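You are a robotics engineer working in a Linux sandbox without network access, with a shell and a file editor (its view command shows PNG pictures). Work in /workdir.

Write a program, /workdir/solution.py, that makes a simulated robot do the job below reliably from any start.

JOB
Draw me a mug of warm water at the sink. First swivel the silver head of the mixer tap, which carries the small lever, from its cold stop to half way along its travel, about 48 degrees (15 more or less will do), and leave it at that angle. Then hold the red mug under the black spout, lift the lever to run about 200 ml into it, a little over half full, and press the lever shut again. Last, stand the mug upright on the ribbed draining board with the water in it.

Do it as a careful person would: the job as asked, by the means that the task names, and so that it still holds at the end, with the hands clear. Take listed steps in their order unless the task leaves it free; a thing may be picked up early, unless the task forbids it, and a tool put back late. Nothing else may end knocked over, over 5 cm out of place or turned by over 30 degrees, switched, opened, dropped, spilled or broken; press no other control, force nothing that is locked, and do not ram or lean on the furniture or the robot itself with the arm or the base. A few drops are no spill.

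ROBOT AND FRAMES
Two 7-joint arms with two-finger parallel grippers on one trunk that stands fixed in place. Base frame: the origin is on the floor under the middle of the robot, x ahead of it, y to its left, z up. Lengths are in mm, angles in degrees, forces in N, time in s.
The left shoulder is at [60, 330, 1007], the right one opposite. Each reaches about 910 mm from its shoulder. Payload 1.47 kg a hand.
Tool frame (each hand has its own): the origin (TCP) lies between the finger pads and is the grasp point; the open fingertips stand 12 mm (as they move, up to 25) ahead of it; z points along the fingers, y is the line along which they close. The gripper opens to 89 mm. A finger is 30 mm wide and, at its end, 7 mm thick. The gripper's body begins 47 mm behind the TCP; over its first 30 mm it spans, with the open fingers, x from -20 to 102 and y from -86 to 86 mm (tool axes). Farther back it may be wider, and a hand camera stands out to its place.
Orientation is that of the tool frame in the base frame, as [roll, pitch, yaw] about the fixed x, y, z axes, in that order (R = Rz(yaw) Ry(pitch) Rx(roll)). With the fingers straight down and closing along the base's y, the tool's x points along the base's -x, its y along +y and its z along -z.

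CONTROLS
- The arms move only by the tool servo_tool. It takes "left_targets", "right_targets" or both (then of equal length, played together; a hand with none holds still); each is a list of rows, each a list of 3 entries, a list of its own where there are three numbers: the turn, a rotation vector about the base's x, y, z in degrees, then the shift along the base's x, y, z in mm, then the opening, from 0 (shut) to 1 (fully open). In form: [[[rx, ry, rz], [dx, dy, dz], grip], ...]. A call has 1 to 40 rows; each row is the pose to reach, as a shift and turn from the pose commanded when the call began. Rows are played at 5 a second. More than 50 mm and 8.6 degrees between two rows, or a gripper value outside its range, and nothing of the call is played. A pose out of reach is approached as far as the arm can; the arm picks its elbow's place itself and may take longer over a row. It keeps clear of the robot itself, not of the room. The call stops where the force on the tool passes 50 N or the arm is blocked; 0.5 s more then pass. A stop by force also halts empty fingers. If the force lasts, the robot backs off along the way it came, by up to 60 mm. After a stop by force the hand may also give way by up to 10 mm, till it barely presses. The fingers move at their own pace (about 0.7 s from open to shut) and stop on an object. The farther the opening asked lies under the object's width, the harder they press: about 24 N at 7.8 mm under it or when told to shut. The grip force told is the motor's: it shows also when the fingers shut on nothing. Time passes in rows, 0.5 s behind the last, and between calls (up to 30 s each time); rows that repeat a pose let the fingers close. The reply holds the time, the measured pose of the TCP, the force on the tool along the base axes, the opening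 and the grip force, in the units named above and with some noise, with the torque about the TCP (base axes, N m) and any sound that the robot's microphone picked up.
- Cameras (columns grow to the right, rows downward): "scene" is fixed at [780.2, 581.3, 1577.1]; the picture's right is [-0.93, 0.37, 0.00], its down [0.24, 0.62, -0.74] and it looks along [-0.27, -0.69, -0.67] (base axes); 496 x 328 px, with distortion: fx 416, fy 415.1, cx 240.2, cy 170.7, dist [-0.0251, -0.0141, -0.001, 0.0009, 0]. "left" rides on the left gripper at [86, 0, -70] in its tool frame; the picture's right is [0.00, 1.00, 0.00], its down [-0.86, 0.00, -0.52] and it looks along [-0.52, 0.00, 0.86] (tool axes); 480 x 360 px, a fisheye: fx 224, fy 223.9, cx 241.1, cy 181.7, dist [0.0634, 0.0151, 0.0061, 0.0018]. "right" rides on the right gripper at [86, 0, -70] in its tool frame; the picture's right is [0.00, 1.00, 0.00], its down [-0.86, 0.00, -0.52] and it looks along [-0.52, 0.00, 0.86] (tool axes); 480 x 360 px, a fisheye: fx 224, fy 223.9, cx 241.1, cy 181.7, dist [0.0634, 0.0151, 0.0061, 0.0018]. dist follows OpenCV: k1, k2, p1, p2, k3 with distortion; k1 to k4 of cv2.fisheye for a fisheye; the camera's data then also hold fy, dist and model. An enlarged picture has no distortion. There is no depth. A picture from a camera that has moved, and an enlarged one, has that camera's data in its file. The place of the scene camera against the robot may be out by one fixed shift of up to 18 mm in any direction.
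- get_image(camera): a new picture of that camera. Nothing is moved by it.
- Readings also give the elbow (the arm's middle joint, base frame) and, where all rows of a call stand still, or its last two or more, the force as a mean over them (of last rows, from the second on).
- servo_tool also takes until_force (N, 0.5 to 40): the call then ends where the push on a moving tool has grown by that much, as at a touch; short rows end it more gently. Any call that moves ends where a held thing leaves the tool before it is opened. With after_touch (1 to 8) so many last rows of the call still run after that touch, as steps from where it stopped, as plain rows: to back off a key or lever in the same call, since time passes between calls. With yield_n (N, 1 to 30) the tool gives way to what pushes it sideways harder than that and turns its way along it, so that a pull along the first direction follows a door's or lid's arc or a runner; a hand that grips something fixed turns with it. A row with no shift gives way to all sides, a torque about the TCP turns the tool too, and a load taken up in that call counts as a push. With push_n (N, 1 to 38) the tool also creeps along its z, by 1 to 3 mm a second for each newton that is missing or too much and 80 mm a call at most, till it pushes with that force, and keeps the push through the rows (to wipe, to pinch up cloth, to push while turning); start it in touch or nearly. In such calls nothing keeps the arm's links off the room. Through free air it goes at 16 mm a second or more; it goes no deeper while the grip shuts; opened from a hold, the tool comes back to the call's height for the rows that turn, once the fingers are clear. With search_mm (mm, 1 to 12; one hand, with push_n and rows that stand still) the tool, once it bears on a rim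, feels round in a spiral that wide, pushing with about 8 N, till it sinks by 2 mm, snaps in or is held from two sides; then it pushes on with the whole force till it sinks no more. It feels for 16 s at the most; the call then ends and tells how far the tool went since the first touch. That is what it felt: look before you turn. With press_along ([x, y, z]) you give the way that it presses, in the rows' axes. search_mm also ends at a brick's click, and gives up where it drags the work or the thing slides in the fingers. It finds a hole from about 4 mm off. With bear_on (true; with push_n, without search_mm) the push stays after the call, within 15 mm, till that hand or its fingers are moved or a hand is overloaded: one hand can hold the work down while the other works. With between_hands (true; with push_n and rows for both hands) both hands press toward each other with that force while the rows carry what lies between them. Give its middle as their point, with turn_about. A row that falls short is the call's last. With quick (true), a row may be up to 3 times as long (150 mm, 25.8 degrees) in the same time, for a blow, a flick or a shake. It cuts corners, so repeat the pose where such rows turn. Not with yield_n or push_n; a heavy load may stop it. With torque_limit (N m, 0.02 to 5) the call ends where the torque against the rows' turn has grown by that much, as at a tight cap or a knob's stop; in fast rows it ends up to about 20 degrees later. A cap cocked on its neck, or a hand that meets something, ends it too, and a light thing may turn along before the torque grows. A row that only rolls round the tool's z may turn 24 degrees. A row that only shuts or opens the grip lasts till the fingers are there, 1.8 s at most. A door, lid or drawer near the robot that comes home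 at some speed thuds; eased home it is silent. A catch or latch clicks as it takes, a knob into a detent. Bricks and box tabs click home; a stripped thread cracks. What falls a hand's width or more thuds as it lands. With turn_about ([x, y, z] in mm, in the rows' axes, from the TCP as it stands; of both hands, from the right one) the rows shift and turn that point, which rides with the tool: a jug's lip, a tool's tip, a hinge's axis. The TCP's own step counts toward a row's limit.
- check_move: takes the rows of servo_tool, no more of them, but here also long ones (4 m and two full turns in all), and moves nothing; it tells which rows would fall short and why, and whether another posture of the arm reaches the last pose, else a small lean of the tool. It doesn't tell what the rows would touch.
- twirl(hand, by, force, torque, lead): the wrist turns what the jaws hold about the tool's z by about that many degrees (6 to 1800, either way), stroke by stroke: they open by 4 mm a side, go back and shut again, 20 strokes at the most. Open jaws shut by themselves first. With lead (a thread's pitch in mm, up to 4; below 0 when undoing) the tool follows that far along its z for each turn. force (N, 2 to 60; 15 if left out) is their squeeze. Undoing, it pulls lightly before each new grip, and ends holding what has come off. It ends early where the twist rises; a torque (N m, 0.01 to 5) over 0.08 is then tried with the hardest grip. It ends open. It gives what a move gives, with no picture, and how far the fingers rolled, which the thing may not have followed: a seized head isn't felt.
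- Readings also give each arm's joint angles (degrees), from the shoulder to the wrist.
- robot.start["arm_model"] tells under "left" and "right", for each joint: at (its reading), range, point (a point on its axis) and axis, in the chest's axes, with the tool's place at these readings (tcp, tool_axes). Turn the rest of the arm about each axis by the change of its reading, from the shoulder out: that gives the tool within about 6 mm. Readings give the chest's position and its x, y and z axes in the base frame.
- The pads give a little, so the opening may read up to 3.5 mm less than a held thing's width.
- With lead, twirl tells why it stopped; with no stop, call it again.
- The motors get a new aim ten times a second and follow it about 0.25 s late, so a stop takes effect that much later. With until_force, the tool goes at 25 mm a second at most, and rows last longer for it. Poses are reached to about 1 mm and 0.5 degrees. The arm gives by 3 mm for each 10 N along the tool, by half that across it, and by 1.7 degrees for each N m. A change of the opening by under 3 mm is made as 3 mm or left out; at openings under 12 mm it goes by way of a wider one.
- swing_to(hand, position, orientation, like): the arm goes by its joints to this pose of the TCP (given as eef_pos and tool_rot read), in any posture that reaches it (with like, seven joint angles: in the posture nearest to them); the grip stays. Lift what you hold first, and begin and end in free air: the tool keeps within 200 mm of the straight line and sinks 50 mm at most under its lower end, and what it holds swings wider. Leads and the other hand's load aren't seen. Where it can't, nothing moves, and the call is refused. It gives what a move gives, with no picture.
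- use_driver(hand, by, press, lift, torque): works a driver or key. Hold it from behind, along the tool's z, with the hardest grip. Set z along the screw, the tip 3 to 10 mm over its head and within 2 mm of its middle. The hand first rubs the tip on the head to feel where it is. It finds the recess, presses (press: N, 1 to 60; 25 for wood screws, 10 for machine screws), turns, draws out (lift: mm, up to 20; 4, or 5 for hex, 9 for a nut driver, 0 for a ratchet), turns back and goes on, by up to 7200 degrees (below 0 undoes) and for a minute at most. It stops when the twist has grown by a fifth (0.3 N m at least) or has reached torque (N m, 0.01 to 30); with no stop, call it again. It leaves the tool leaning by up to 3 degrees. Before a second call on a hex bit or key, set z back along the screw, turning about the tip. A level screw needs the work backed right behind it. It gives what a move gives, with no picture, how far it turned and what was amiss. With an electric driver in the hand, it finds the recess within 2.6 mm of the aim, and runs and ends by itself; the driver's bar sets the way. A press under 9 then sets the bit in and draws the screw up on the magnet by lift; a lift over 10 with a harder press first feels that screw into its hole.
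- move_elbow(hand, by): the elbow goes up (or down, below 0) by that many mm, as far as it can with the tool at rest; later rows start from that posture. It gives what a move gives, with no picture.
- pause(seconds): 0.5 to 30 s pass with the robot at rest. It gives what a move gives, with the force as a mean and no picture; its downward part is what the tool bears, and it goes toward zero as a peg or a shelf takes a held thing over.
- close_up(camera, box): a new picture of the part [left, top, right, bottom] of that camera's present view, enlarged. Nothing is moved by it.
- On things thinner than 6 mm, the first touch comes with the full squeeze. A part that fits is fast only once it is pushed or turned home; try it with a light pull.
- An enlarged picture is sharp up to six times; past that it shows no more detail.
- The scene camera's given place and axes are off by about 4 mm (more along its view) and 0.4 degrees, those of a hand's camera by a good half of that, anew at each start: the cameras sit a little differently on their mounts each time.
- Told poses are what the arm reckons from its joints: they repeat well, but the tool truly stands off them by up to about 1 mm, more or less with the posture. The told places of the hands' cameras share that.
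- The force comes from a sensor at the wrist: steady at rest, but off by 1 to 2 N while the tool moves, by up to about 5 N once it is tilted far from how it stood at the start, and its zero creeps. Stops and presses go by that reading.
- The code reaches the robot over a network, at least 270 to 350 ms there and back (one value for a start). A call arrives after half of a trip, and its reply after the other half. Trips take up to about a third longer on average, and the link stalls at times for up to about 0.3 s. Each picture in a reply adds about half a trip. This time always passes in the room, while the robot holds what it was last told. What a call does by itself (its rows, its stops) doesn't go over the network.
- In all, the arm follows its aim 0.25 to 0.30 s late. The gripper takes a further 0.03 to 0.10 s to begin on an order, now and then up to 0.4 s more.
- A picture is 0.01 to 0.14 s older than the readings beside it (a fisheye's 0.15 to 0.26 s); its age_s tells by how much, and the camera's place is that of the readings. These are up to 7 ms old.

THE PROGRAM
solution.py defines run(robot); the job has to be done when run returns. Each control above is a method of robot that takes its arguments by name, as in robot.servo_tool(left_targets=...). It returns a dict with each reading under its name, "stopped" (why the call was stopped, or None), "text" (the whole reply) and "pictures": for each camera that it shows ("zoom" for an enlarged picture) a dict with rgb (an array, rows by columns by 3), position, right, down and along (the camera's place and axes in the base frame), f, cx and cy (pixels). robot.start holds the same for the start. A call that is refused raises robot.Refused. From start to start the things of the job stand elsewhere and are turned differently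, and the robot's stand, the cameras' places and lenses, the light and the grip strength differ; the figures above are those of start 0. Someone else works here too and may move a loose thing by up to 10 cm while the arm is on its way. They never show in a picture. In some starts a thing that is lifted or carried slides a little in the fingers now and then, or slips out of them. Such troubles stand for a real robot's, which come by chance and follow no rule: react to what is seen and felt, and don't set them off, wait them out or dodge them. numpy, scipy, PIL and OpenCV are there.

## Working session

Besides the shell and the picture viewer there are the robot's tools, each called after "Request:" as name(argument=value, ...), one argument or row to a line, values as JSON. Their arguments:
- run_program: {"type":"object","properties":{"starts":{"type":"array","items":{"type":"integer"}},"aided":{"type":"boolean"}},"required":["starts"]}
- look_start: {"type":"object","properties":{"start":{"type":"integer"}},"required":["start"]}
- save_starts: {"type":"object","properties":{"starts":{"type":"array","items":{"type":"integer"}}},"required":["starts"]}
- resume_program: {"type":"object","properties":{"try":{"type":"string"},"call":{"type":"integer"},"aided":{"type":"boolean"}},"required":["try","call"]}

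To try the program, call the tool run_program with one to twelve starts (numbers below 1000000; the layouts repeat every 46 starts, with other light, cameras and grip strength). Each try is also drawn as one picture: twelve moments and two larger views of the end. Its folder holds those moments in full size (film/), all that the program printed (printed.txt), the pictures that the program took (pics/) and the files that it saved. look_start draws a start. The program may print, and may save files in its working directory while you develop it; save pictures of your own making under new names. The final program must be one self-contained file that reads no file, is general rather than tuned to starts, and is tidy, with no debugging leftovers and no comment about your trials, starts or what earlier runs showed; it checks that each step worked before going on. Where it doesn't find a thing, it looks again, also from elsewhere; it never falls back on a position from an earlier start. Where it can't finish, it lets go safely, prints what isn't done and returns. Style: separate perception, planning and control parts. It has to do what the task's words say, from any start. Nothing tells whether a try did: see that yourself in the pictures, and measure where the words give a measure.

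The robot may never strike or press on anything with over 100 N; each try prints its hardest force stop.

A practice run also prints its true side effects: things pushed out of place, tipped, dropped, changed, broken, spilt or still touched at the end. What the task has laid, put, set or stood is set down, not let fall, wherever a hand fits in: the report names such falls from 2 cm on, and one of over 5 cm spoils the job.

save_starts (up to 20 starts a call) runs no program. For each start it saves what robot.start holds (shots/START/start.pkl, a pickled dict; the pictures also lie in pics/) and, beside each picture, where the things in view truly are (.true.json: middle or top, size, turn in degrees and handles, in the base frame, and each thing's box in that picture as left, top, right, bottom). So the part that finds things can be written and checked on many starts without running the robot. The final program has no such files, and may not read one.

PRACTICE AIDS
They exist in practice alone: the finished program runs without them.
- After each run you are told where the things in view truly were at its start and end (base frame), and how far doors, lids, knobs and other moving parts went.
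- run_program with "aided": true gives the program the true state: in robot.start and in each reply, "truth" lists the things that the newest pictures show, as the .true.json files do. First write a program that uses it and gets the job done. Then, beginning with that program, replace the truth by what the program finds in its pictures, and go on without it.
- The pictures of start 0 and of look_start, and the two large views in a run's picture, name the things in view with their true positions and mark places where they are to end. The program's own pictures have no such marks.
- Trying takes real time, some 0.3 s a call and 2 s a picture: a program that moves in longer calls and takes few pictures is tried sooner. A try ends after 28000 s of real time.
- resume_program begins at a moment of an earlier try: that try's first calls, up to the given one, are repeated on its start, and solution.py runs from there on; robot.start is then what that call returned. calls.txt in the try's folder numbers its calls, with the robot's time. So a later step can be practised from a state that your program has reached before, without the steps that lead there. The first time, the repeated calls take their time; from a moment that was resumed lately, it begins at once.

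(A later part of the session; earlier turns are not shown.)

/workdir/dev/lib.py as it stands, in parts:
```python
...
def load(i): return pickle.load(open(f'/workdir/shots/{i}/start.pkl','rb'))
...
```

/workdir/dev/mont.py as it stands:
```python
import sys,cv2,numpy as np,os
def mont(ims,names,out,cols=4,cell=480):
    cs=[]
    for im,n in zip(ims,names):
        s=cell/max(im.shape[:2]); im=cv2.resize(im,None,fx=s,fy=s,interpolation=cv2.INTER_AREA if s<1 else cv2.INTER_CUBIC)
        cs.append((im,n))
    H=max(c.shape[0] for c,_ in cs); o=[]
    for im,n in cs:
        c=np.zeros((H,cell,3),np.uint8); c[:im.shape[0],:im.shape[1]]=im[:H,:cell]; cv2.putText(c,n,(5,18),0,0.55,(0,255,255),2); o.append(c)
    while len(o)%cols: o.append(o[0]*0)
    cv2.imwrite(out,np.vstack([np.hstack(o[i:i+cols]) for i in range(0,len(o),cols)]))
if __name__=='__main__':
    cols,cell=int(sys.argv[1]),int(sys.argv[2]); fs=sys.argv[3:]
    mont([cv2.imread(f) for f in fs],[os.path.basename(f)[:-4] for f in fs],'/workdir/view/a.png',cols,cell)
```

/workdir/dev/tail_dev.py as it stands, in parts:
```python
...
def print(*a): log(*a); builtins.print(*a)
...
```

Request:
run_program(
  starts=[1,2,3,4,5,6,7,8,9,10,11,12],
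  aided=true,
)

```text
start 1: the program ran to its end; ended at 158 s after 93 calls; force stops 0; side effects: none; picture: runs/011_start1/film.png
truly, at the start (base frame, mm): tap heat knob middle [747.0, -60.0, 926.0], turned to -0.0 degrees (shut 0.0, open 95.0); mug middle [426.0, 245.0, 907.0], turned 169.0 degrees; draining board top [415.0, 135.0, 860.0], turned -90.0 degrees; tap spout middle [693.0, -114.0, 1106.0], turned to 0.0 degrees (shut -100.0, open 60.0); sponge middle [583.0, 86.0, 880.0]; sponge cloth middle [581.0, 76.0, 865.0], its own corners [[525.0, 167.0, 862.0], [519.0, -12.0, 862.0], [527.0, -10.0, 866.0], [533.0, 168.0, 866.0]], 53% lying open; small burner cap middle [455.0, 449.0, 864.0], turned -90.0 degrees; pan support middle [455.0, 449.0, 862.0], turned -90.0 degrees; oven knob middle [287.0, 375.0, 790.0], turned to 0.0 degrees (shut 0.0, open 240.0); tap lever middle [749.0, -103.0, 961.0], turned to 0.0 degrees (shut 0.0, open 30.0)
truly, at the end (base frame, mm): tap heat knob middle [747.0, -60.0, 926.0], turned to 47.8 degrees (shut 0.0, open 95.0); mug middle [431.0, 192.0, 907.0], turned 52.0 degrees; draining board top [415.0, 135.0, 860.0], turned -90.0 degrees; pot lid middle [710.0, 449.0, 995.0], turned -90.0 degrees; small burner cap middle [455.0, 449.0, 864.0], turned -90.0 degrees; pan support middle [455.0, 449.0, 862.0], turned -90.0 degrees; glass cooker lid middle [854.0, 599.0, 1171.0], turned to 90.0 degrees (shut 0.0, open 91.0); belly pot middle [710.0, 449.0, 927.0], turned -138.0 degrees; tap spout middle [693.0, -114.0, 1106.0], turned to 0.0 degrees (shut -100.0, open 60.0)
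truly, parts that move: tap heat knob turns from 0 (shut) to 95 (open) degrees: -0 at the start, -0 to 48.6 on the way, 47.8 at the end; tap spout turns from -100 (shut) to 60 (open) degrees: 0 at the start, 0 to 0 on the way, 0 at the end; oven knob turns from 0 (shut) to 240 (open) degrees: 0 at the start, 0 to 0 on the way, 0 at the end; tap lever turns from 0 (shut) to 30 (open) degrees: 0 at the start, 0 to 7.3 on the way, 0 at the end; glass cooker lid turns from 0 (shut) to 91 (open) degrees: 90 at the start, 90 to 90 on the way, 90 at the end; dish spray trigger turns from 0 (shut) to 20 (open) degrees: -0 at the start, -0 to -0 on the way, -0 at the end; hand soap pump slides from 0 (shut) to 11 (open) mm: -0 at the start, -0 to -0 on the way, -0 at the end; back right ring knob turns from 0 (shut) to 160 (open) degrees: 0 at the start, 0 to 0 on the way, 0 at the end
The head stands 49 degrees from its cold stop.
The mug holds 185 ml.

start 2: the program ran to its end; ended at 154 s after 86 calls; force stops 0; side effects: none; picture: runs/011_start2/film.png
truly, at the start (base frame, mm): tap heat knob middle [747.0, -60.0, 926.0], turned to -0.0 degrees (shut 0.0, open 95.0); mug middle [397.0, 134.0, 907.0], turned 107.0 degrees; draining board top [415.0, 135.0, 860.0], turned -90.0 degrees; tap spout middle [693.0, -114.0, 1106.0], turned to 0.0 degrees (shut -100.0, open 60.0); sponge middle [583.0, 86.0, 880.0]; sponge cloth middle [581.0, 76.0, 865.0], its own corners [[525.0, 167.0, 862.0], [519.0, -12.0, 862.0], [527.0, -10.0, 866.0], [533.0, 168.0, 866.0]], 53% lying open
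truly, at the end (base frame, mm): tap heat knob middle [747.0, -60.0, 926.0], turned to 45.3 degrees (shut 0.0, open 95.0); mug middle [430.0, 195.0, 907.0], turned 55.0 degrees; draining board top [415.0, 135.0, 860.0], turned -90.0 degrees; pot lid middle [710.0, 449.0, 995.0], turned -90.0 degrees; small burner cap middle [455.0, 449.0, 864.0], turned -90.0 degrees; glass cooker lid middle [854.0, 599.0, 1171.0], turned to 90.0 degrees (shut 0.0, open 91.0); pan support middle [455.0, 449.0, 862.0], turned -90.0 degrees; belly pot middle [710.0, 449.0, 927.0], turned -138.0 degrees; tap spout middle [693.0, -114.0, 1106.0], turned to 0.0 degrees (shut -100.0, open 60.0)
truly, parts that move: tap heat knob turns from 0 (shut) to 95 (open) degrees: -0 at the start, -0 to 46.7 on the way, 45.3 at the end; tap spout turns from -100 (shut) to 60 (open) degrees: 0 at the start, 0 to 0 on the way, 0 at the end; glass cooker lid turns from 0 (shut) to 91 (open) degrees: 90 at the start, 90 to 90 on the way, 90 at the end; tap lever turns from 0 (shut) to 30 (open) degrees: 0 at the start, 0 to 7.6 on the way, 0 at the end; dish spray trigger turns from 0 (shut) to 20 (open) degrees: -0 at the start, -0 to -0 on the way, -0 at the end; hand soap pump slides from 0 (shut) to 11 (open) mm: -0 at the start, -0 to -0 on the way, -0 at the end; oven knob turns from 0 (shut) to 240 (open) degrees: 0 at the start, 0 to 0 on the way, 0 at the end
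The head stands 45 degrees from its cold stop.
The mug holds 195 ml.

start 3: the program ran to its end; ended at 166 s after 101 calls; force stops 0; side effects: none; picture: runs/011_start3/film.png
truly, at the start (base frame, mm): tap heat knob middle [697.0, -11.0, 926.0], turned to -0.0 degrees (shut 0.0, open 95.0); mug middle [294.0, 171.0, 907.0], turned -6.0 degrees; draining board top [365.0, 185.0, 860.0], turned -90.0 degrees; sponge middle [533.0, 136.0, 880.0]; tap spout middle [643.0, -64.0, 1106.0], turned to 0.0 degrees (shut -100.0, open 60.0); sponge cloth middle [531.0, 126.0, 865.0], its own corners [[475.0, 217.0, 862.0], [469.0, 38.0, 862.0], [477.0, 39.0, 866.0], [483.0, 218.0, 866.0]], 53% lying open; small burner cap middle [405.0, 499.0, 864.0], turned -90.0 degrees; pan support middle [405.0, 499.0, 862.0], turned -90.0 degrees; tap lever middle [699.0, -53.0, 961.0], turned to 0.0 degrees (shut 0.0, open 30.0)
truly, at the end (base frame, mm): tap heat knob middle [697.0, -11.0, 926.0], turned to 45.6 degrees (shut 0.0, open 95.0); mug middle [376.0, 232.0, 907.0], turned 63.0 degrees; draining board top [365.0, 185.0, 860.0], turned -90.0 degrees; pot lid middle [660.0, 499.0, 995.0], turned -90.0 degrees; glass cooker lid middle [804.0, 649.0, 1171.0], turned to 90.0 degrees (shut 0.0, open 91.0); belly pot middle [660.0, 499.0, 927.0], turned -138.0 degrees; small burner cap middle [405.0, 499.0, 864.0], turned -90.0 degrees; pan support middle [405.0, 499.0, 862.0], turned -90.0 degrees; tap spout middle [643.0, -64.0, 1106.0], turned to 0.0 degrees (shut -100.0, open 60.0); pan support middle [660.0, 499.0, 862.0], turned -90.0 degrees
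truly, parts that move: tap heat knob turns from 0 (shut) to 95 (open) degrees: -0 at the start, -0 to 46.4 on the way, 45.6 at the end; tap spout turns from -100 (shut) to 60 (open) degrees: 0 at the start, 0 to 0 on the way, 0 at the end; tap lever turns from 0 (shut) to 30 (open) degrees: 0 at the start, 0 to 7.6 on the way, 0 at the end; glass cooker lid turns from 0 (shut) to 91 (open) degrees: 90 at the start, 90 to 90 on the way, 90 at the end; dish spray trigger turns from 0 (shut) to 20 (open) degrees: -0 at the start, -0 to -0 on the way, -0 at the end; hand soap pump slides from 0 (shut) to 11 (open) mm: -0 at the start, -0 to -0 on the way, -0 at the end; oven knob turns from 0 (shut) to 240 (open) degrees: 0 at the start, 0 to 0 on the way, 0 at the end
The head stands 46 degrees from its cold stop.
Trying again: the mug has moved.
The mug holds 191 ml.

start 4: the program ran to its end; ended at 166 s after 94 calls; force stops 0; side effects: none; picture: runs/011_start4/film.png
truly, at the start (base frame, mm): tap heat knob middle [747.0, -61.0, 926.0], turned to -0.0 degrees (shut 0.0, open 95.0); mug middle [376.0, 13.0, 907.0], turned -70.0 degrees; draining board top [415.0, 135.0, 860.0], turned -90.0 degrees; tap spout middle [693.0, -114.0, 1106.0], turned to 0.0 degrees (shut -100.0, open 60.0); sponge middle [583.0, 86.0, 880.0]; sponge cloth middle [581.0, 76.0, 865.0], its own corners [[525.0, 167.0, 862.0], [519.0, -12.0, 862.0], [527.0, -11.0, 866.0], [533.0, 168.0, 866.0]], 53% lying open
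truly, at the end (base frame, mm): tap heat knob middle [747.0, -61.0, 926.0], turned to 48.2 degrees (shut 0.0, open 95.0); mug middle [429.0, 194.0, 907.0], turned 54.0 degrees; draining board top [415.0, 135.0, 860.0], turned -90.0 degrees; pot lid middle [710.0, 449.0, 995.0], turned -90.0 degrees; small burner cap middle [455.0, 449.0, 864.0], turned -90.0 degrees; glass cooker lid middle [854.0, 599.0, 1171.0], turned to 90.0 degrees (shut 0.0, open 91.0); pan support middle [455.0, 449.0, 862.0], turned -90.0 degrees; belly pot middle [710.0, 449.0, 927.0], turned -138.0 degrees; tap spout middle [693.0, -114.0, 1106.0], turned to 0.0 degrees (shut -100.0, open 60.0)
truly, parts that move: tap heat knob turns from 0 (shut) to 95 (open) degrees: -0 at the start, -0 to 49.4 on the way, 48.2 at the end; tap spout turns from -100 (shut) to 60 (open) degrees: 0 at the start, 0 to 0 on the way, 0 at the end; glass cooker lid turns from 0 (shut) to 91 (open) degrees: 90 at the start, 90 to 90 on the way, 90 at the end; tap lever turns from 0 (shut) to 30 (open) degrees: 0 at the start, 0 to 6.9 on the way, -0 at the end; dish spray trigger turns from 0 (shut) to 20 (open) degrees: -0 at the start, -0 to -0 on the way, -0 at the end; hand soap pump slides from 0 (shut) to 11 (open) mm: -0 at the start, -0 to -0 on the way, -0 at the end; oven knob turns from 0 (shut) to 240 (open) degrees: 0 at the start, 0 to 0 on the way, 0 at the end
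The head stands 48 degrees from its cold stop.
Trying again: the mug has moved.
The mug holds 197 ml.

start 5: the program ran to its end; ended at 168 s after 94 calls; force stops 0; side effects: none; picture: runs/011_start5/film.png
truly, at the start (base frame, mm): tap heat knob middle [747.0, -11.0, 926.0], turned to -0.0 degrees (shut 0.0, open 95.0); mug middle [408.0, 265.0, 907.0], turned -34.0 degrees; draining board top [415.0, 185.0, 860.0], turned -90.0 degrees; tap spout middle [693.0, -64.0, 1106.0], turned to 0.0 degrees (shut -100.0, open 60.0); sponge middle [583.0, 136.0, 880.0]; sponge cloth middle [581.0, 126.0, 865.0], its own corners [[525.0, 217.0, 862.0], [519.0, 38.0, 862.0], [527.0, 39.0, 866.0], [533.0, 218.0, 866.0]], 53% lying open
truly, at the end (base frame, mm): tap heat knob middle [747.0, -11.0, 926.0], turned to 42.7 degrees (shut 0.0, open 95.0); mug middle [425.0, 198.0, 907.0], turned 58.0 degrees; draining board top [415.0, 185.0, 860.0], turned -90.0 degrees; pot lid middle [710.0, 499.0, 995.0], turned -90.0 degrees; small burner cap middle [455.0, 499.0, 864.0], turned -90.0 degrees; pan support middle [455.0, 499.0, 862.0], turned -90.0 degrees; belly pot middle [710.0, 499.0, 927.0], turned -138.0 degrees; glass cooker lid middle [854.0, 649.0, 1171.0], turned to 90.0 degrees (shut 0.0, open 91.0); tap spout middle [693.0, -64.0, 1106.0], turned to 0.0 degrees (shut -100.0, open 60.0)
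truly, parts that move: tap heat knob turns from 0 (shut) to 95 (open) degrees: -0 at the start, -0 to 43.6 on the way, 42.7 at the end; tap spout turns from -100 (shut) to 60 (open) degrees: 0 at the start, 0 to 0 on the way, 0 at the end; tap lever turns from 0 (shut) to 30 (open) degrees: 0 at the start, 0 to 7.7 on the way, -0 at the end; dish spray trigger turns from 0 (shut) to 20 (open) degrees: -0 at the start, -0 to -0 on the way, -0 at the end; hand soap pump slides from 0 (shut) to 11 (open) mm: -0 at the start, -0 to -0 on the way, -0 at the end; oven knob turns from 0 (shut) to 240 (open) degrees: 0 at the start, 0 to 0 on the way, 0 at the end; back right ring knob turns from 0 (shut) to 160 (open) degrees: 0 at the start, 0 to 0 on the way, 0 at the end; glass cooker lid turns from 0 (shut) to 91 (open) degrees: 90 at the start, 90 to 90 on the way, 90 at the end
The head stands 6 degrees from its cold stop.
The head stands 42 degrees from its cold stop.
The mug holds 196 ml.

start 6: the program ran to its end; ended at 162 s after 89 calls; force stops 0; side effects: tea towel is still touched; picture: runs/011_start6/film.png
truly, at the start (base frame, mm): tap heat knob middle [847.0, -61.0, 926.0], turned to -0.0 degrees (shut 0.0, open 95.0); mug middle [438.0, 189.0, 907.0], turned -100.0 degrees; draining board top [515.0, 135.0, 860.0], turned -90.0 degrees; tap spout middle [793.0, -114.0, 1106.0], turned to 0.0 degrees (shut -100.0, open 60.0)
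truly, at the end (base frame, mm): tap heat knob middle [847.0, -61.0, 926.0], turned to 47.2 degrees (shut 0.0, open 95.0); mug middle [532.0, 101.0, 907.0], turned 39.0 degrees; draining board top [515.0, 135.0, 860.0], turned -90.0 degrees; small burner cap middle [555.0, 449.0, 864.0], turned -90.0 degrees; pan support middle [555.0, 449.0, 862.0], turned -90.0 degrees; pot lid middle [810.0, 449.0, 995.0], turned -90.0 degrees
truly, parts that move: tap heat knob turns from 0 (shut) to 95 (open) degrees: -0 at the start, -0 to 48.4 on the way, 47.2 at the end; tap spout turns from -100 (shut) to 60 (open) degrees: 0 at the start, 0 to 0 on the way, 0 at the end; tap lever turns from 0 (shut) to 30 (open) degrees: 0 at the start, 0 to 7.9 on the way, -0 at the end; dish spray trigger turns from 0 (shut) to 20 (open) degrees: -0 at the start, -0 to -0 on the way, -0 at the end; hand soap pump slides from 0 (shut) to 11 (open) mm: -0 at the start, -0 to -0 on the way, -0 at the end; oven knob turns from 0 (shut) to 240 (open) degrees: 0 at the start, 0 to 0 on the way, 0 at the end; back right ring knob turns from 0 (shut) to 160 (open) degrees: 0 at the start, 0 to 0 on the way, 0 at the end
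The head stands 48 degrees from its cold stop.
The mug holds 207 ml.

start 7: the program ran to its end; ended at 164 s after 86 calls; force stops 0; side effects: none; picture: runs/011_start7/film.png
truly, at the start (base frame, mm): tap heat knob middle [747.0, -111.0, 926.0], turned to -0.0 degrees (shut 0.0, open 95.0); mug middle [384.0, 66.0, 907.0], turned -169.0 degrees; draining board top [415.0, 85.0, 860.0], turned -90.0 degrees; tap spout middle [693.0, -164.0, 1106.0], turned to 0.0 degrees (shut -100.0, open 60.0); sponge middle [583.0, 36.0, 880.0]; sponge cloth middle [581.0, 26.0, 865.0], its own corners [[525.0, 117.0, 862.0], [519.0, -62.0, 862.0], [527.0, -61.0, 866.0], [533.0, 118.0, 866.0]], 53% lying open
truly, at the end (base frame, mm): tap heat knob middle [747.0, -111.0, 926.0], turned to 48.2 degrees (shut 0.0, open 95.0); mug middle [429.0, 157.0, 907.0], turned 54.0 degrees; draining board top [415.0, 85.0, 860.0], turned -90.0 degrees; pot lid middle [710.0, 399.0, 995.0], turned -90.0 degrees; glass cooker lid middle [854.0, 549.0, 1171.0], turned to 90.0 degrees (shut 0.0, open 91.0); tap spout middle [693.0, -164.0, 1106.0], turned to 0.0 degrees (shut -100.0, open 60.0); small burner cap middle [455.0, 399.0, 864.0], turned -90.0 degrees; pan support middle [455.0, 399.0, 862.0], turned -90.0 degrees; belly pot middle [710.0, 399.0, 927.0], turned -138.0 degrees; large burner cap middle [455.0, 709.0, 864.0], turned -90.0 degrees; pan support middle [455.0, 709.0, 862.0], turned -90.0 degrees
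truly, parts that move: tap heat knob turns from 0 (shut) to 95 (open) degrees: -0 at the start, -0 to 49.3 on the way, 48.2 at the end; tap spout turns from -100 (shut) to 60 (open) degrees: 0 at the start, 0 to 0 on the way, 0 at the end; glass cooker lid turns from 0 (shut) to 91 (open) degrees: 90 at the start, 90 to 90 on the way, 90 at the end; tap lever turns from 0 (shut) to 30 (open) degrees: 0 at the start, 0 to 6.7 on the way, -0 at the end; dish spray trigger turns from 0 (shut) to 20 (open) degrees: -0 at the start, -0 to -0 on the way, -0 at the end; hand soap pump slides from 0 (shut) to 11 (open) mm: -0 at the start, -0 to -0 on the way, -0 at the end; oven knob turns from 0 (shut) to 240 (open) degrees: 0 at the start, 0 to 0 on the way, 0 at the end
The head stands 49 degrees from its cold stop.
The mug holds 198 ml.

start 8: the program ran to its end; ended at 161 s after 94 calls; force stops 0; side effects: none; picture: runs/011_start8/film.png
truly, at the start (base frame, mm): tap heat knob middle [797.0, -11.0, 926.0], turned to -0.0 degrees (shut 0.0, open 95.0); mug middle [469.0, 244.0, 907.0], turned -138.0 degrees; draining board top [465.0, 185.0, 860.0], turned -90.0 degrees; tap spout middle [743.0, -64.0, 1106.0], turned to 0.0 degrees (shut -100.0, open 60.0)
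truly, at the end (base frame, mm): tap heat knob middle [797.0, -11.0, 926.0], turned to 47.3 degrees (shut 0.0, open 95.0); mug middle [480.0, 152.0, 907.0], turned 47.0 degrees; draining board top [465.0, 185.0, 860.0], turned -90.0 degrees; small burner cap middle [505.0, 499.0, 864.0], turned -90.0 degrees; pot lid middle [760.0, 499.0, 995.0], turned -90.0 degrees; pan support middle [505.0, 499.0, 862.0], turned -90.0 degrees; belly pot middle [760.0, 499.0, 927.0], turned -138.0 degrees
truly, parts that move: tap heat knob turns from 0 (shut) to 95 (open) degrees: -0 at the start, -0 to 48.4 on the way, 47.3 at the end; tap spout turns from -100 (shut) to 60 (open) degrees: 0 at the start, 0 to 0 on the way, 0 at the end; tap lever turns from 0 (shut) to 30 (open) degrees: 0 at the start, 0 to 7.5 on the way, 0 at the end; dish spray trigger turns from 0 (shut) to 20 (open) degrees: -0 at the start, -0 to -0 on the way, -0 at the end; hand soap pump slides from 0 (shut) to 11 (open) mm: -0 at the start, -0 to -0 on the way, -0 at the end; oven knob turns from 0 (shut) to 240 (open) degrees: 0 at the start, 0 to 0 on the way, 0 at the end; back right ring knob turns from 0 (shut) to 160 (open) degrees: 0 at the start, 0 to 0 on the way, 0 at the end
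The head stands 48 degrees from its cold stop.
Trying again: the mug has moved.
The mug holds 191 ml.

start 9: the program ran to its end; ended at 150 s after 86 calls; force stops 0; side effects: none; picture: runs/011_start9/film.png
truly, at the start (base frame, mm): tap heat knob middle [747.0, -111.0, 926.0], turned to -0.0 degrees (shut 0.0, open 95.0); mug middle [424.0, -45.0, 907.0], turned 37.0 degrees; draining board top [415.0, 85.0, 860.0], turned -90.0 degrees; tap spout middle [693.0, -164.0, 1106.0], turned to 0.0 degrees (shut -100.0, open 60.0); sponge middle [583.0, 36.0, 880.0]; sponge cloth middle [581.0, 26.0, 865.0], its own corners [[525.0, 117.0, 862.0], [519.0, -62.0, 862.0], [527.0, -61.0, 866.0], [533.0, 118.0, 866.0]], 53% lying open; tap lever middle [749.0, -154.0, 961.0], turned to 0.0 degrees (shut 0.0, open 30.0)
truly, at the end (base frame, mm): tap heat knob middle [747.0, -111.0, 926.0], turned to 47.0 degrees (shut 0.0, open 95.0); mug middle [429.0, 158.0, 907.0], turned 50.0 degrees; draining board top [415.0, 85.0, 860.0], turned -90.0 degrees; pot lid middle [710.0, 399.0, 995.0], turned -90.0 degrees; glass cooker lid middle [854.0, 549.0, 1171.0], turned to 90.0 degrees (shut 0.0, open 91.0); tap spout middle [693.0, -164.0, 1106.0], turned to 0.0 degrees (shut -100.0, open 60.0); small burner cap middle [455.0, 399.0, 864.0], turned -90.0 degrees; pan support middle [455.0, 399.0, 862.0], turned -90.0 degrees; belly pot middle [710.0, 399.0, 927.0], turned -138.0 degrees; large burner cap middle [455.0, 709.0, 864.0], turned -90.0 degrees; pan support middle [455.0, 709.0, 862.0], turned -90.0 degrees
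truly, parts that move: tap heat knob turns from 0 (shut) to 95 (open) degrees: -0 at the start, -0 to 48.5 on the way, 47 at the end; tap spout turns from -100 (shut) to 60 (open) degrees: 0 at the start, 0 to 0 on the way, 0 at the end; tap lever turns from 0 (shut) to 30 (open) degrees: 0 at the start, 0 to 7.4 on the way, 0 at the end; glass cooker lid turns from 0 (shut) to 91 (open) degrees: 90 at the start, 90 to 90 on the way, 90 at the end; dish spray trigger turns from 0 (shut) to 20 (open) degrees: -0 at the start, -0 to -0 on the way, -0 at the end; hand soap pump slides from 0 (shut) to 11 (open) mm: -0 at the start, -0 to -0 on the way, -0 at the end; oven knob turns from 0 (shut) to 240 (open) degrees: 0 at the start, 0 to 0 on the way, 0 at the end
The head stands 48 degrees from its cold stop.
The mug holds 201 ml.

start 10: the program ran to its end; ended at 127 s after 69 calls; force stops 0; side effects: none; picture: runs/011_start10/film.png
truly, at the start (base frame, mm): tap heat knob middle [797.0, -11.0, 926.0], turned to -0.0 degrees (shut 0.0, open 95.0); mug middle [408.0, 144.0, 907.0], turned 74.0 degrees; draining board top [465.0, 185.0, 860.0], turned -90.0 degrees; sponge middle [633.0, 136.0, 880.0]; tap spout middle [743.0, -64.0, 1106.0], turned to 0.0 degrees (shut -100.0, open 60.0); sponge cloth middle [631.0, 126.0, 865.0], its own corners [[575.0, 217.0, 862.0], [569.0, 38.0, 862.0], [577.0, 39.0, 866.0], [583.0, 218.0, 866.0]], 53% lying open
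truly, at the end (base frame, mm): tap heat knob middle [797.0, -11.0, 926.0], turned to 47.6 degrees (shut 0.0, open 95.0); mug middle [474.0, 155.0, 907.0], turned 72.0 degrees; draining board top [465.0, 185.0, 860.0], turned -90.0 degrees; small burner cap middle [505.0, 499.0, 864.0], turned -90.0 degrees; pot lid middle [760.0, 499.0, 995.0], turned -90.0 degrees; pan support middle [505.0, 499.0, 862.0], turned -90.0 degrees; belly pot middle [760.0, 499.0, 927.0], turned -138.0 degrees
truly, parts that move: tap heat knob turns from 0 (shut) to 95 (open) degrees: -0 at the start, -0 to 48.5 on the way, 47.6 at the end; tap spout turns from -100 (shut) to 60 (open) degrees: 0 at the start, 0 to 0 on the way, 0 at the end; tap lever turns from 0 (shut) to 30 (open) degrees: 0 at the start, 0 to 7.4 on the way, -0 at the end; dish spray trigger turns from 0 (shut) to 20 (open) degrees: -0 at the start, -0 to -0 on the way, -0 at the end; hand soap pump slides from 0 (shut) to 11 (open) mm: -0 at the start, -0 to -0 on the way, -0 at the end; oven knob turns from 0 (shut) to 240 (open) degrees: 0 at the start, 0 to 0 on the way, 0 at the end
The head stands 47 degrees from its cold stop.
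The mug holds 193 ml.

start 11: the program ran to its end; ended at 153 s after 87 calls; force stops 0; side effects: none; picture: runs/011_start11/film.png
truly, at the start (base frame, mm): tap heat knob middle [747.0, -61.0, 926.0], turned to -0.0 degrees (shut 0.0, open 95.0); mug middle [411.0, 165.0, 907.0], turned -125.0 degrees; draining board top [415.0, 135.0, 860.0], turned -90.0 degrees; tap spout middle [693.0, -114.0, 1106.0], turned to 0.0 degrees (shut -100.0, open 60.0); sponge middle [583.0, 86.0, 880.0]; sponge cloth middle [581.0, 76.0, 865.0], its own corners [[525.0, 167.0, 862.0], [519.0, -12.0, 862.0], [527.0, -11.0, 866.0], [533.0, 168.0, 866.0]], 53% lying open; tap lever middle [749.0, -104.0, 961.0], turned to 0.0 degrees (shut 0.0, open 30.0)
truly, at the end (base frame, mm): tap heat knob middle [747.0, -61.0, 926.0], turned to 47.7 degrees (shut 0.0, open 95.0); mug middle [427.0, 194.0, 907.0], turned 50.0 degrees; draining board top [415.0, 135.0, 860.0], turned -90.0 degrees; pot lid middle [710.0, 449.0, 995.0], turned -90.0 degrees; small burner cap middle [455.0, 449.0, 864.0], turned -90.0 degrees; glass cooker lid middle [854.0, 599.0, 1171.0], turned to 90.0 degrees (shut 0.0, open 91.0); pan support middle [455.0, 449.0, 862.0], turned -90.0 degrees; belly pot middle [710.0, 449.0, 927.0], turned -138.0 degrees; tap spout middle [693.0, -114.0, 1106.0], turned to 0.0 degrees (shut -100.0, open 60.0)
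truly, parts that move: tap heat knob turns from 0 (shut) to 95 (open) degrees: -0 at the start, -0 to 48.8 on the way, 47.7 at the end; tap spout turns from -100 (shut) to 60 (open) degrees: 0 at the start, 0 to 0 on the way, 0 at the end; tap lever turns from 0 (shut) to 30 (open) degrees: 0 at the start, 0 to 7 on the way, -0 at the end; glass cooker lid turns from 0 (shut) to 91 (open) degrees: 90 at the start, 90 to 90 on the way, 90 at the end; dish spray trigger turns from 0 (shut) to 20 (open) degrees: -0 at the start, -0 to -0 on the way, -0 at the end; hand soap pump slides from 0 (shut) to 11 (open) mm: -0 at the start, -0 to -0 on the way, -0 at the end; oven knob turns from 0 (shut) to 240 (open) degrees: 0 at the start, 0 to 0 on the way, 0 at the end
The head stands 48 degrees from its cold stop.
The mug holds 192 ml.

start 12: the program ran to its end; ended at 154 s after 86 calls; force stops 0; side effects: none; picture: runs/011_start12/film.png
truly, at the start (base frame, mm): tap heat knob middle [747.0, -61.0, 926.0], turned to -0.0 degrees (shut 0.0, open 95.0); mug middle [440.0, 182.0, 907.0], turned -99.0 degrees; draining board top [415.0, 135.0, 860.0], turned -90.0 degrees; tap spout middle [693.0, -114.0, 1106.0], turned to 0.0 degrees (shut -100.0, open 60.0); sponge middle [583.0, 86.0, 880.0]; sponge cloth middle [581.0, 76.0, 865.0], its own corners [[525.0, 167.0, 862.0], [519.0, -12.0, 862.0], [527.0, -11.0, 866.0], [533.0, 168.0, 866.0]], 53% lying open; tap lever middle [749.0, -104.0, 961.0], turned to 0.0 degrees (shut 0.0, open 30.0)
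truly, at the end (base frame, mm): tap heat knob middle [747.0, -61.0, 926.0], turned to 47.9 degrees (shut 0.0, open 95.0); mug middle [427.0, 191.0, 907.0], turned 55.0 degrees; draining board top [415.0, 135.0, 860.0], turned -90.0 degrees; pot lid middle [710.0, 449.0, 995.0], turned -90.0 degrees; small burner cap middle [455.0, 449.0, 864.0], turned -90.0 degrees; pan support middle [455.0, 449.0, 862.0], turned -90.0 degrees; glass cooker lid middle [854.0, 599.0, 1171.0], turned to 90.0 degrees (shut 0.0, open 91.0); belly pot middle [710.0, 449.0, 927.0], turned -138.0 degrees; tap spout middle [693.0, -114.0, 1106.0], turned to 0.0 degrees (shut -100.0, open 60.0)
truly, parts that move: tap heat knob turns from 0 (shut) to 95 (open) degrees: -0 at the start, -0 to 49 on the way, 47.9 at the end; tap spout turns from -100 (shut) to 60 (open) degrees: 0 at the start, 0 to 0 on the way, 0 at the end; tap lever turns from 0 (shut) to 30 (open) degrees: 0 at the start, 0 to 7.5 on the way, 0 at the end; glass cooker lid turns from 0 (shut) to 91 (open) degrees: 90 at the start, 90 to 90 on the way, 90 at the end; dish spray trigger turns from 0 (shut) to 20 (open) degrees: -0 at the start, -0 to -0 on the way, -0 at the end; hand soap pump slides from 0 (shut) to 11 (open) mm: -0 at the start, -0 to -0 on the way, -0 at the end; oven knob turns from 0 (shut) to 240 (open) degrees: 0 at the start, 0 to 0 on the way, 0 at the end
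The head stands 48 degrees from its cold stop.
The mug holds 190 ml.
```

```bash
cd /workdir/runs; for i in 1 2 3 4 5 6 7 8 9 10 11 12; do echo "== $i"; grep -h find_tap 011_start$i/log.txt | sed 's/array//g'; grep check_hold 011_start$i/log.txt | sed 's/.*(\(True\|False\), array(\[/\1/; s/\])).*//; s/True//; s/ //g' | tr '\n' ' '; echo; done; sed -n '1,/The head stands 42/p' 011_start5/log.txt | cut -c1-200 | tail -32; for i in 3 4 8; do grep -B9 -A4 "Trying" 011_start$i/log.txt | grep -v "^  #.*\(servo\|swing\)" | cut -c1-150; echo; done
```

```text
== 1
  find_tap (([758.2, -62.6, 927.3]), 0.0, 1.0200673760762455, ([ 0.3, -0.5, -2.5]))
30.5,-0.3,-5.1 30.2,-0.8,-5.2 29.6,-0.2,-4.8 30.3,-0.4,-5.2 30.,-1.1,-5. 30.3,-0.1,-5.6 
== 2
  find_tap (([759.5, -59. , 926.6]), 0.0, 2.720868539557204, ([ 1.6, -0.1, -0.3]))
31.6,-0.5,-5.3 26.8,-1.,-3.4 27.,-1.,-3.9 27.1,-0.7,-3.7 26.5,-0.5,-3.6 24.5,-0.5,-2.7 
== 3
  find_tap (([706.5, -11. , 926.5]), -0.25, 3.0159107756193806, ([-0.6, -3.9, -6.2]))
30.9,-0.6,-4.8 30.2,-0.5,-5. 31.4,-0.7,-5. 31.3,-0.3,-5. 30.6,-0.2,-5.1 31.1,-0.3,-5.4 
== 4
  find_tap (([758.8, -60.6, 926.1]), 0.0, 2.3673033735801057, ([0. , 0.4, 4. ]))
30.6,0.4,-5.1 30.1,-0.4,-4.7 30.2,-0.8,-5.2 30.,-0.3,-5. 30.,-0.4,-4.6 29.9,0.5,-4.6 
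== 5
  find_tap (([758. ,  -7.2, 927.5]), 0.75, None, ([-0.7,  0.2,  0. ]))
30.5,-0.2,-4.9 30.4,-0.3,-4.7 30.1,-0.8,-4.9 30.4,-0.5,-4.6 30.3,-0.7,-4.7 30.2,0.4,-5.3 
== 6
  find_tap (([857.7, -60.6, 926. ]), 0.0, 1.8935102396497239, ([ 0.6,  2.8, -0.8]))
31.3,-0.3,-5. 31.3,-0.1,-5.1 30.7,1.4,-5.1 31.3,0.,-5.3 31.6,0.1,-5. 31.,0.2,-5.1 
== 7
  find_tap (([ 759.1, -111.3,  925.2]), 0.25, 0.902642539808455, ([-2.3,  1.6,  2.5]))
31.,-0.4,-5.1 30.8,-0.6,-4.6 31.4,-1.2,-4.7 31.3,-0.7,-4.6 31.1,-0.7,-4.5 31.1,-0.2,-5.1 
== 8
  find_tap (([808.7, -11.9, 924.9]), 0.0, 1.4428254983953481, ([-2.1,  2.2,  1.5]))
32.4,-0.4,-5.9 32.1,-0.6,-6. 32.2,-0.5,-6. 32.5,-0.4,-5.8 32.6,0.2,-6.2 32.1,0.1,-6.1 
== 9
  find_tap (([ 757.5, -110.6,  926.6]), -0.125, 2.0242244183050744, ([-3.5,  2.7,  3.8]))
31.5,0.1,-4.8 31.1,0.3,-4.4 31.3,-0.3,-4.9 31.3,-0.,-4.6 31.2,0.6,-4.6 31.1,0.5,-4.8 
== 10
  find_tap (([810.9,  -8. , 924.4]), 0.5, 1.9519563970199267, ([-0.1, -3.1, -1.7]))
32.9,-0.2,-6.2 33.,-0.2,-6.5 32.5,-0.5,-6.4 32.9,-0.1,-6.2 32.8,-0.4,-6. 32.3,-0.,-4.9 
== 11
  find_tap (([756.7, -60.6, 924.4]), -0.25, 3.054940277509496, ([ 0.3,  3.2, -1.6]))
33.4,-0.,-6.3 32.3,-0.3,-5.9 32.4,-0.,-6.1 31.9,-0.2,-5.6 32.2,-0.2,-5.4 30.9,-0.2,-5.2 
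== 12
  find_tap (([758.1, -62.3, 926.9]), 0.25, 0.9976123858256594, ([-0.4, -0.9, -1.9]))
30.2,0.1,-4.4 29.8,-0.2,-4.5 29.8,-0.4,-4.3 29.9,-0.1,-4.3 30.5,-0.6,-4.5 29.6,0.6,-4.6 
  #1 swing r t3.8 [370.0, -290.3, 1299.8] F [0.2, 0.1, 0.1] gap 88.9 q [6, -13, 1, 72, 0, 121, -1]  
  #2 swing l t6.9 [539.7, 299.6, 1250.1] F [0.8, -0.1, -0.3] gap 88.9 q [29, -36, -24, 130, 16, 26, -34]  
  #3 pic left [-0.0, 0.0] ('mug', [392.0, 276.0], [860.0, 955.0], -34.0, 0)
  #4 swing l t10.8 [499.6, 99.6, 1229.4] F [0.6, 0.3, 0.2] gap 88.9 q [15, -31, 16, 131, -60, 28, 75]  
  #5 pic left [-0.0, 0.0, 0.0] ('mug', [392.0, 276.0], [860.0, 955.0], -34.0, 0)
  #6 servo l t13.8 [566.7, 144.5, 1072.5] F [0.3, 0.4, -0.1] gap 88.9 q [1, -14, 23, 133, -84, 24, 104]  
  #7 pic left [-0.0, 0.0, 0.0] ('mug', [392.0, 276.0], [860.0, 955.0], -34.0, 0)
  #9 servo l t17.3 [681.5, 4.3, 959.4] F [0.3, 0.1, 0.4] gap 64.0 q [10, 28, 28, 103, -106, 39, 115]  
  #10 pic left [-0.0, 0.0, 0.0] ('mug', [392.0, 276.0], [860.0, 955.0], -34.0, 0)
  find_tap (array([758. ,  -7.2, 927.5]), 0.75, None, array([-0.7,  0.2,  0. ]))
  #11 servo l t20.4 [566.1, 140.5, 1071.8] F [0.3, -0.1, -0.2] gap 64.0 q [1, -14, 24, 133, -83, 26, 104]  
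  #12 pic left [-0.0, 0.0, 0.0] ('mug', [392.0, 276.0], [860.0, 955.0], -34.0, 0)
The head stands 6 degrees from its cold stop.
  #14 servo l t24.1 [682.6, 3.9, 959.5] F [0.1, 0.0, -0.1] gap 64.0 q [9, 28, 28, 102, -107, 39, 115]  
  #15 servo l t26.1 [701.2, -12.3, 949.0] F [0.7, -0.2, 0.2] gap 64.0 q [15, 35, 27, 95, -103, 47, 101]  
  #16 servo l t28.2 [728.4, -9.1, 935.1] F [0.3, 0.1, -0.1] gap 64.0 q [15, 40, 26, 89, -104, 46, 100]  
  #17 servo l t30.6 [727.6, -11.4, 935.4] F [1.02, -1.63, 0.02] gap 41.1 q [15, 40, 26, 89, -104, 46, 100]  
  #18 servo l t33.9 [728.1, -5.1, 934.6] F [3.5, -3.7, 0.2] gap 41.1 q [1, 39, 32, 93, -133, 27, 156]  
  #19 servo l t35.9 [728.1, -5.1, 934.7] F [0.96, -0.23, -0.02] gap 62.0 q [1, 39, 32, 93, -133, 27, 156]  
  #20 servo l t38.4 [683.1, 3.6, 959.5] F [0.5, 0.0, 0.0] gap 62.0 q [9, 28, 28, 102, -107, 39, 116]  
  #21 servo l t40.8 [565.2, 140.7, 1072.6] F [0.4, 0.2, -0.2] gap 62.0 q [1, -14, 24, 133, -82, 26, 103]  
  #22 pic left [41.4, 0.0, 0.0] ('mug', [392.0, 276.0], [860.0, 955.0], -34.0, 0)
  #24 servo l t43.8 [617.1, 45.4, 1022.8] F [0.2, -0.1, 0.0] gap 62.0 q [4, 8, 29, 118, -98, 32, 113]  
  #25 pic left [41.4, 0.0, 0.0] ('mug', [392.0, 276.0], [860.0, 955.0], -34.0, 0)
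  #27 servo l t46.8 [565.4, 140.8, 1073.2] F [0.1, 0.6, 0.2] gap 62.0 q [1, -14, 24, 133, -82, 26, 104]  
The head stands 42 degrees from its cold stop.
The head stands 46 degrees from its cold stop.
  #28 pic left [45.1, 0.0] ('mug', [275.0, 173.0], [860.0, 955.0], -6.0, 0)
  spot_mug (array([276.9, 171.9, 955.5]), -6)
  #31 pic left [45.1, 0.0] ('mug', [318.0, 238.0], [860.0, 955.0], -6.0, 0)
  spot_mug (array([319. , 238.7, 955.5]), -5)
Trying again: the mug has moved.
  #36 pic left [45.1, 0.0] ('mug', [318.0, 238.0], [860.0, 955.0], -6.0, 0)
  spot_mug (array([319.5, 236.9, 955.5]), -8)

The head stands 48 degrees from its cold stop.
  #21 pic left [45.7, 0.0] ('mug', [370.0, 31.0], [860.0, 955.0], -70.0, 0)
  spot_mug (array([370.6,  30. , 955.1]), -68)
  #24 pic left [45.7, 0.0, 0.0] ('mug', [412.0, 62.0], [860.0, 955.0], -71.0, 0)
  spot_mug (array([410.2,  61.8, 955.1]), -69)
Trying again: the mug has moved.
  #29 pic left [45.7, 0.0] ('mug', [412.0, 62.0], [860.0, 955.0], -71.0, 0)
  spot_mug (array([413.2,  61.2, 955.1]), -71)

The head stands 48 degrees from its cold stop.
  #21 pic left [47.0, 0.0] ('mug', [483.0, 257.0], [860.0, 955.0], -138.0, 0)
  spot_mug (array([482.5, 255.6, 953.9]), -136)
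  #24 pic left [47.0, 0.0, 0.0] ('mug', [428.0, 287.0], [860.0, 955.0], -139.0, 0)
  spot_mug (array([429.4, 286.1, 953.9]), -142)
Trying again: the mug has moved.
  #29 pic left [47.0, 0.0] ('mug', [428.0, 287.0], [860.0, 955.0], -139.0, 0)
  spot_mug (array([428.4, 285.9, 953.9]), -136)
```

```bash
cd /workdir; ls runs/011_start6/film | head -20; tail -4 runs/011_start6/log.txt | cut -c1-150; python dev/mont.py 2 740 runs/011_start6/film/$(ls runs/011_start6/film | sed -n 1p) runs/011_start6/film/$(ls runs/011_start6/film | sed -n 12p) shots/6/pics/000_right.png shots/17/pics/000_right.png; python - <<'E'
import json,glob
for f in glob.glob('/workdir/shots/*/pics/*.true.json'):
    for t in json.load(open(f))['things']:
        if 'towel' in t['name']: print(f,t); break
E
```

```text
00_0s.png
01_15s.png
02_29s.png
03_42s.png
04_56s.png
05_72s.png
06_89s.png
07_101s.png
08_114s.png
09_128s.png
10_149s.png
11_162s.png
  #86 pic right [47.2, -0.0, 0.0] ('mug', [517.0, 89.0], [860.0, 955.0], 39.0, 0)
  spot_mug (array([518.1,  89.7, 955. ]), 40)
  #88 swing r t159.2 [428.9, 7.4, 1200.2] F [0.2, -0.1, 0.0] gap 88.4 q [39, -9, 3, 95, 1, 74, -1]  
  #89 swing r t161.3 [369.4, -290.6, 1300.3] F [0.3, 0.1, -0.5] gap 88.4 q [8, -14, 0, 72, 0, 121, -1]  
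```

View /workdir/view/a.png

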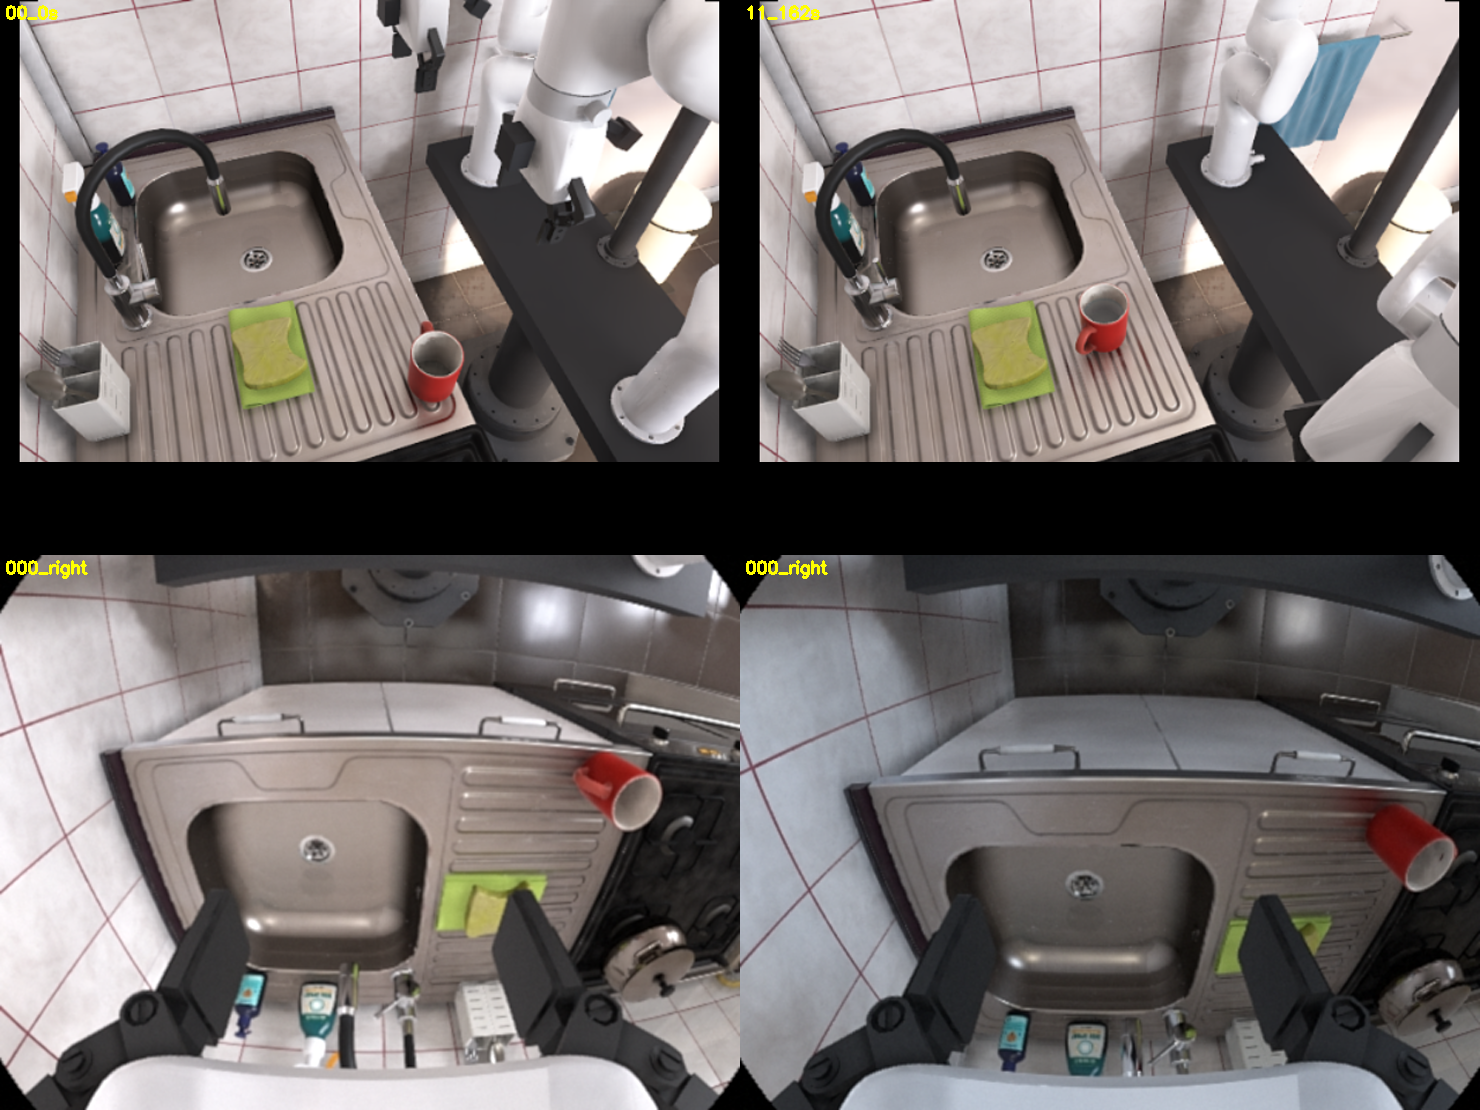

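```bash
cd /workdir/dev; python - <<'E'
from lib import *
from mont import mont
import glob
ims=[];names=[]
for f in ['/workdir/runs/011_start6/film/03_42s.png','/workdir/runs/011_start6/film/11_162s.png']+sorted(glob.glob('/workdir/runs/011_start8/film/11*'))+sorted(glob.glob('/workdir/runs/011_start5/film/11*')):
    im=cv2.imread(f); h,w=im.shape[:2]; print(im.shape); ims.append(im[:h//2,w//2:]); names.append(f[18:])
mont(ims,names,'/workdir/view/a.png',2,700)
E
grep -l "tea towel" ../runs/*/printed.txt ../runs/*/calls.txt
```

```text
(400, 640, 3)
(400, 640, 3)
(400, 640, 3)
(400, 640, 3)
```

View /workdir/view/a.png

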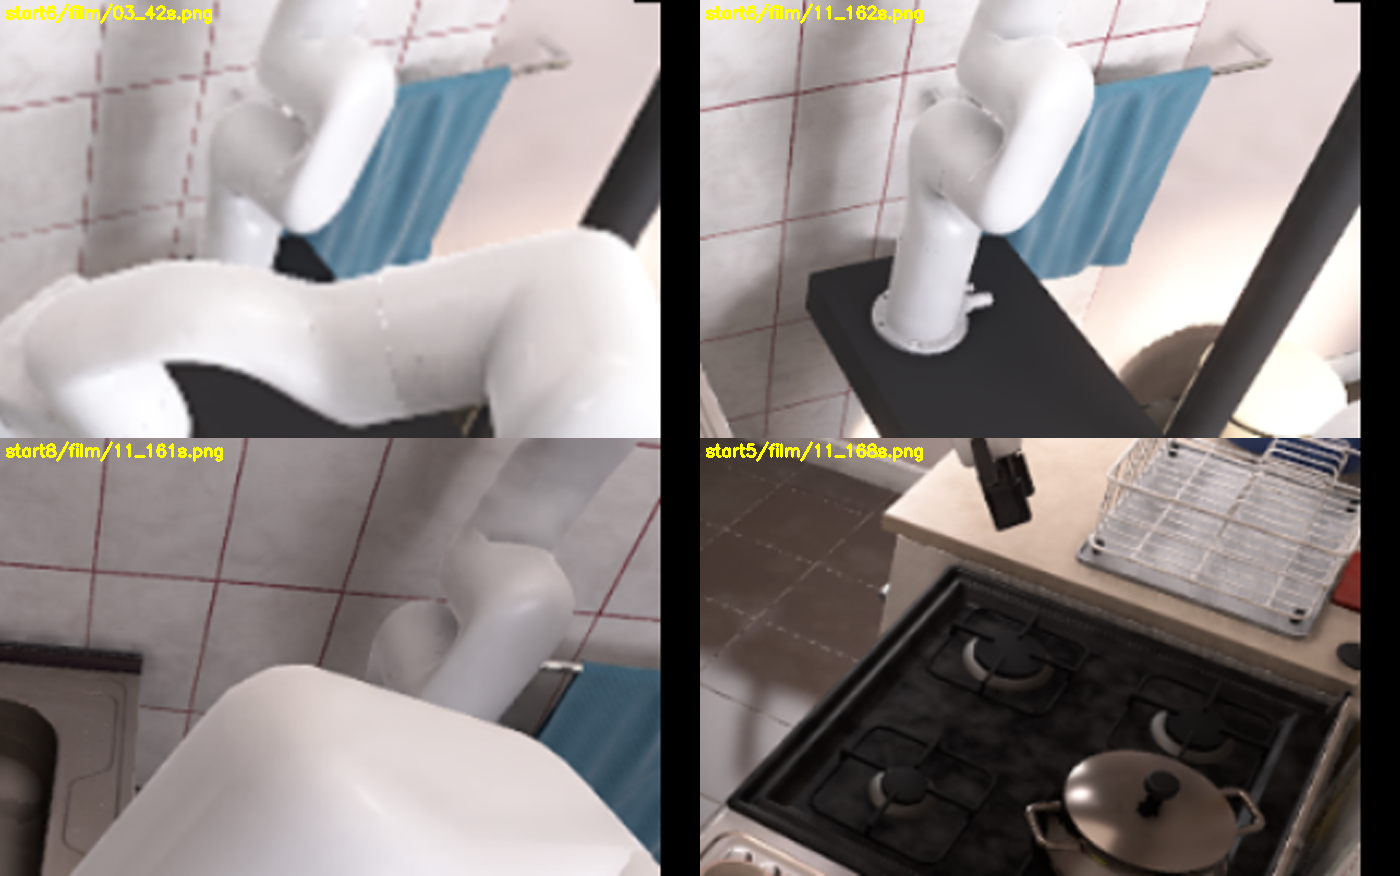

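```bash
cd /workdir; printf 'def run(robot):\n    robot.pause(seconds=1)\n' > solution.py
```

```text
(no output)
```

Request:
run_program(
  starts=[6],
  aided=true,
)

```text
start 6: the program ran to its end; ended at 2 s after 1 calls; force stops 0; side effects: none; picture: runs/012_start6/film.png
truly, at the start (base frame, mm): tap heat knob middle [847.0, -61.0, 926.0], turned to -0.0 degrees (shut 0.0, open 95.0); mug middle [438.0, 189.0, 907.0], turned -100.0 degrees; draining board top [515.0, 135.0, 860.0], turned -90.0 degrees; tap spout middle [793.0, -114.0, 1106.0], turned to 0.0 degrees (shut -100.0, open 60.0)
truly, at the end (base frame, mm): tap heat knob middle [847.0, -61.0, 926.0], turned to -0.0 degrees (shut 0.0, open 95.0); mug middle [438.0, 189.0, 907.0], turned -100.0 degrees; draining board top [515.0, 135.0, 860.0], turned -90.0 degrees; tap spout middle [793.0, -114.0, 1106.0], turned to 0.0 degrees (shut -100.0, open 60.0)
truly, parts that move: tap heat knob turns from 0 (shut) to 95 (open) degrees: -0 at the start, -0 to -0 on the way, -0 at the end; tap spout turns from -100 (shut) to 60 (open) degrees: 0 at the start, 0 to 0 on the way, 0 at the end
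```

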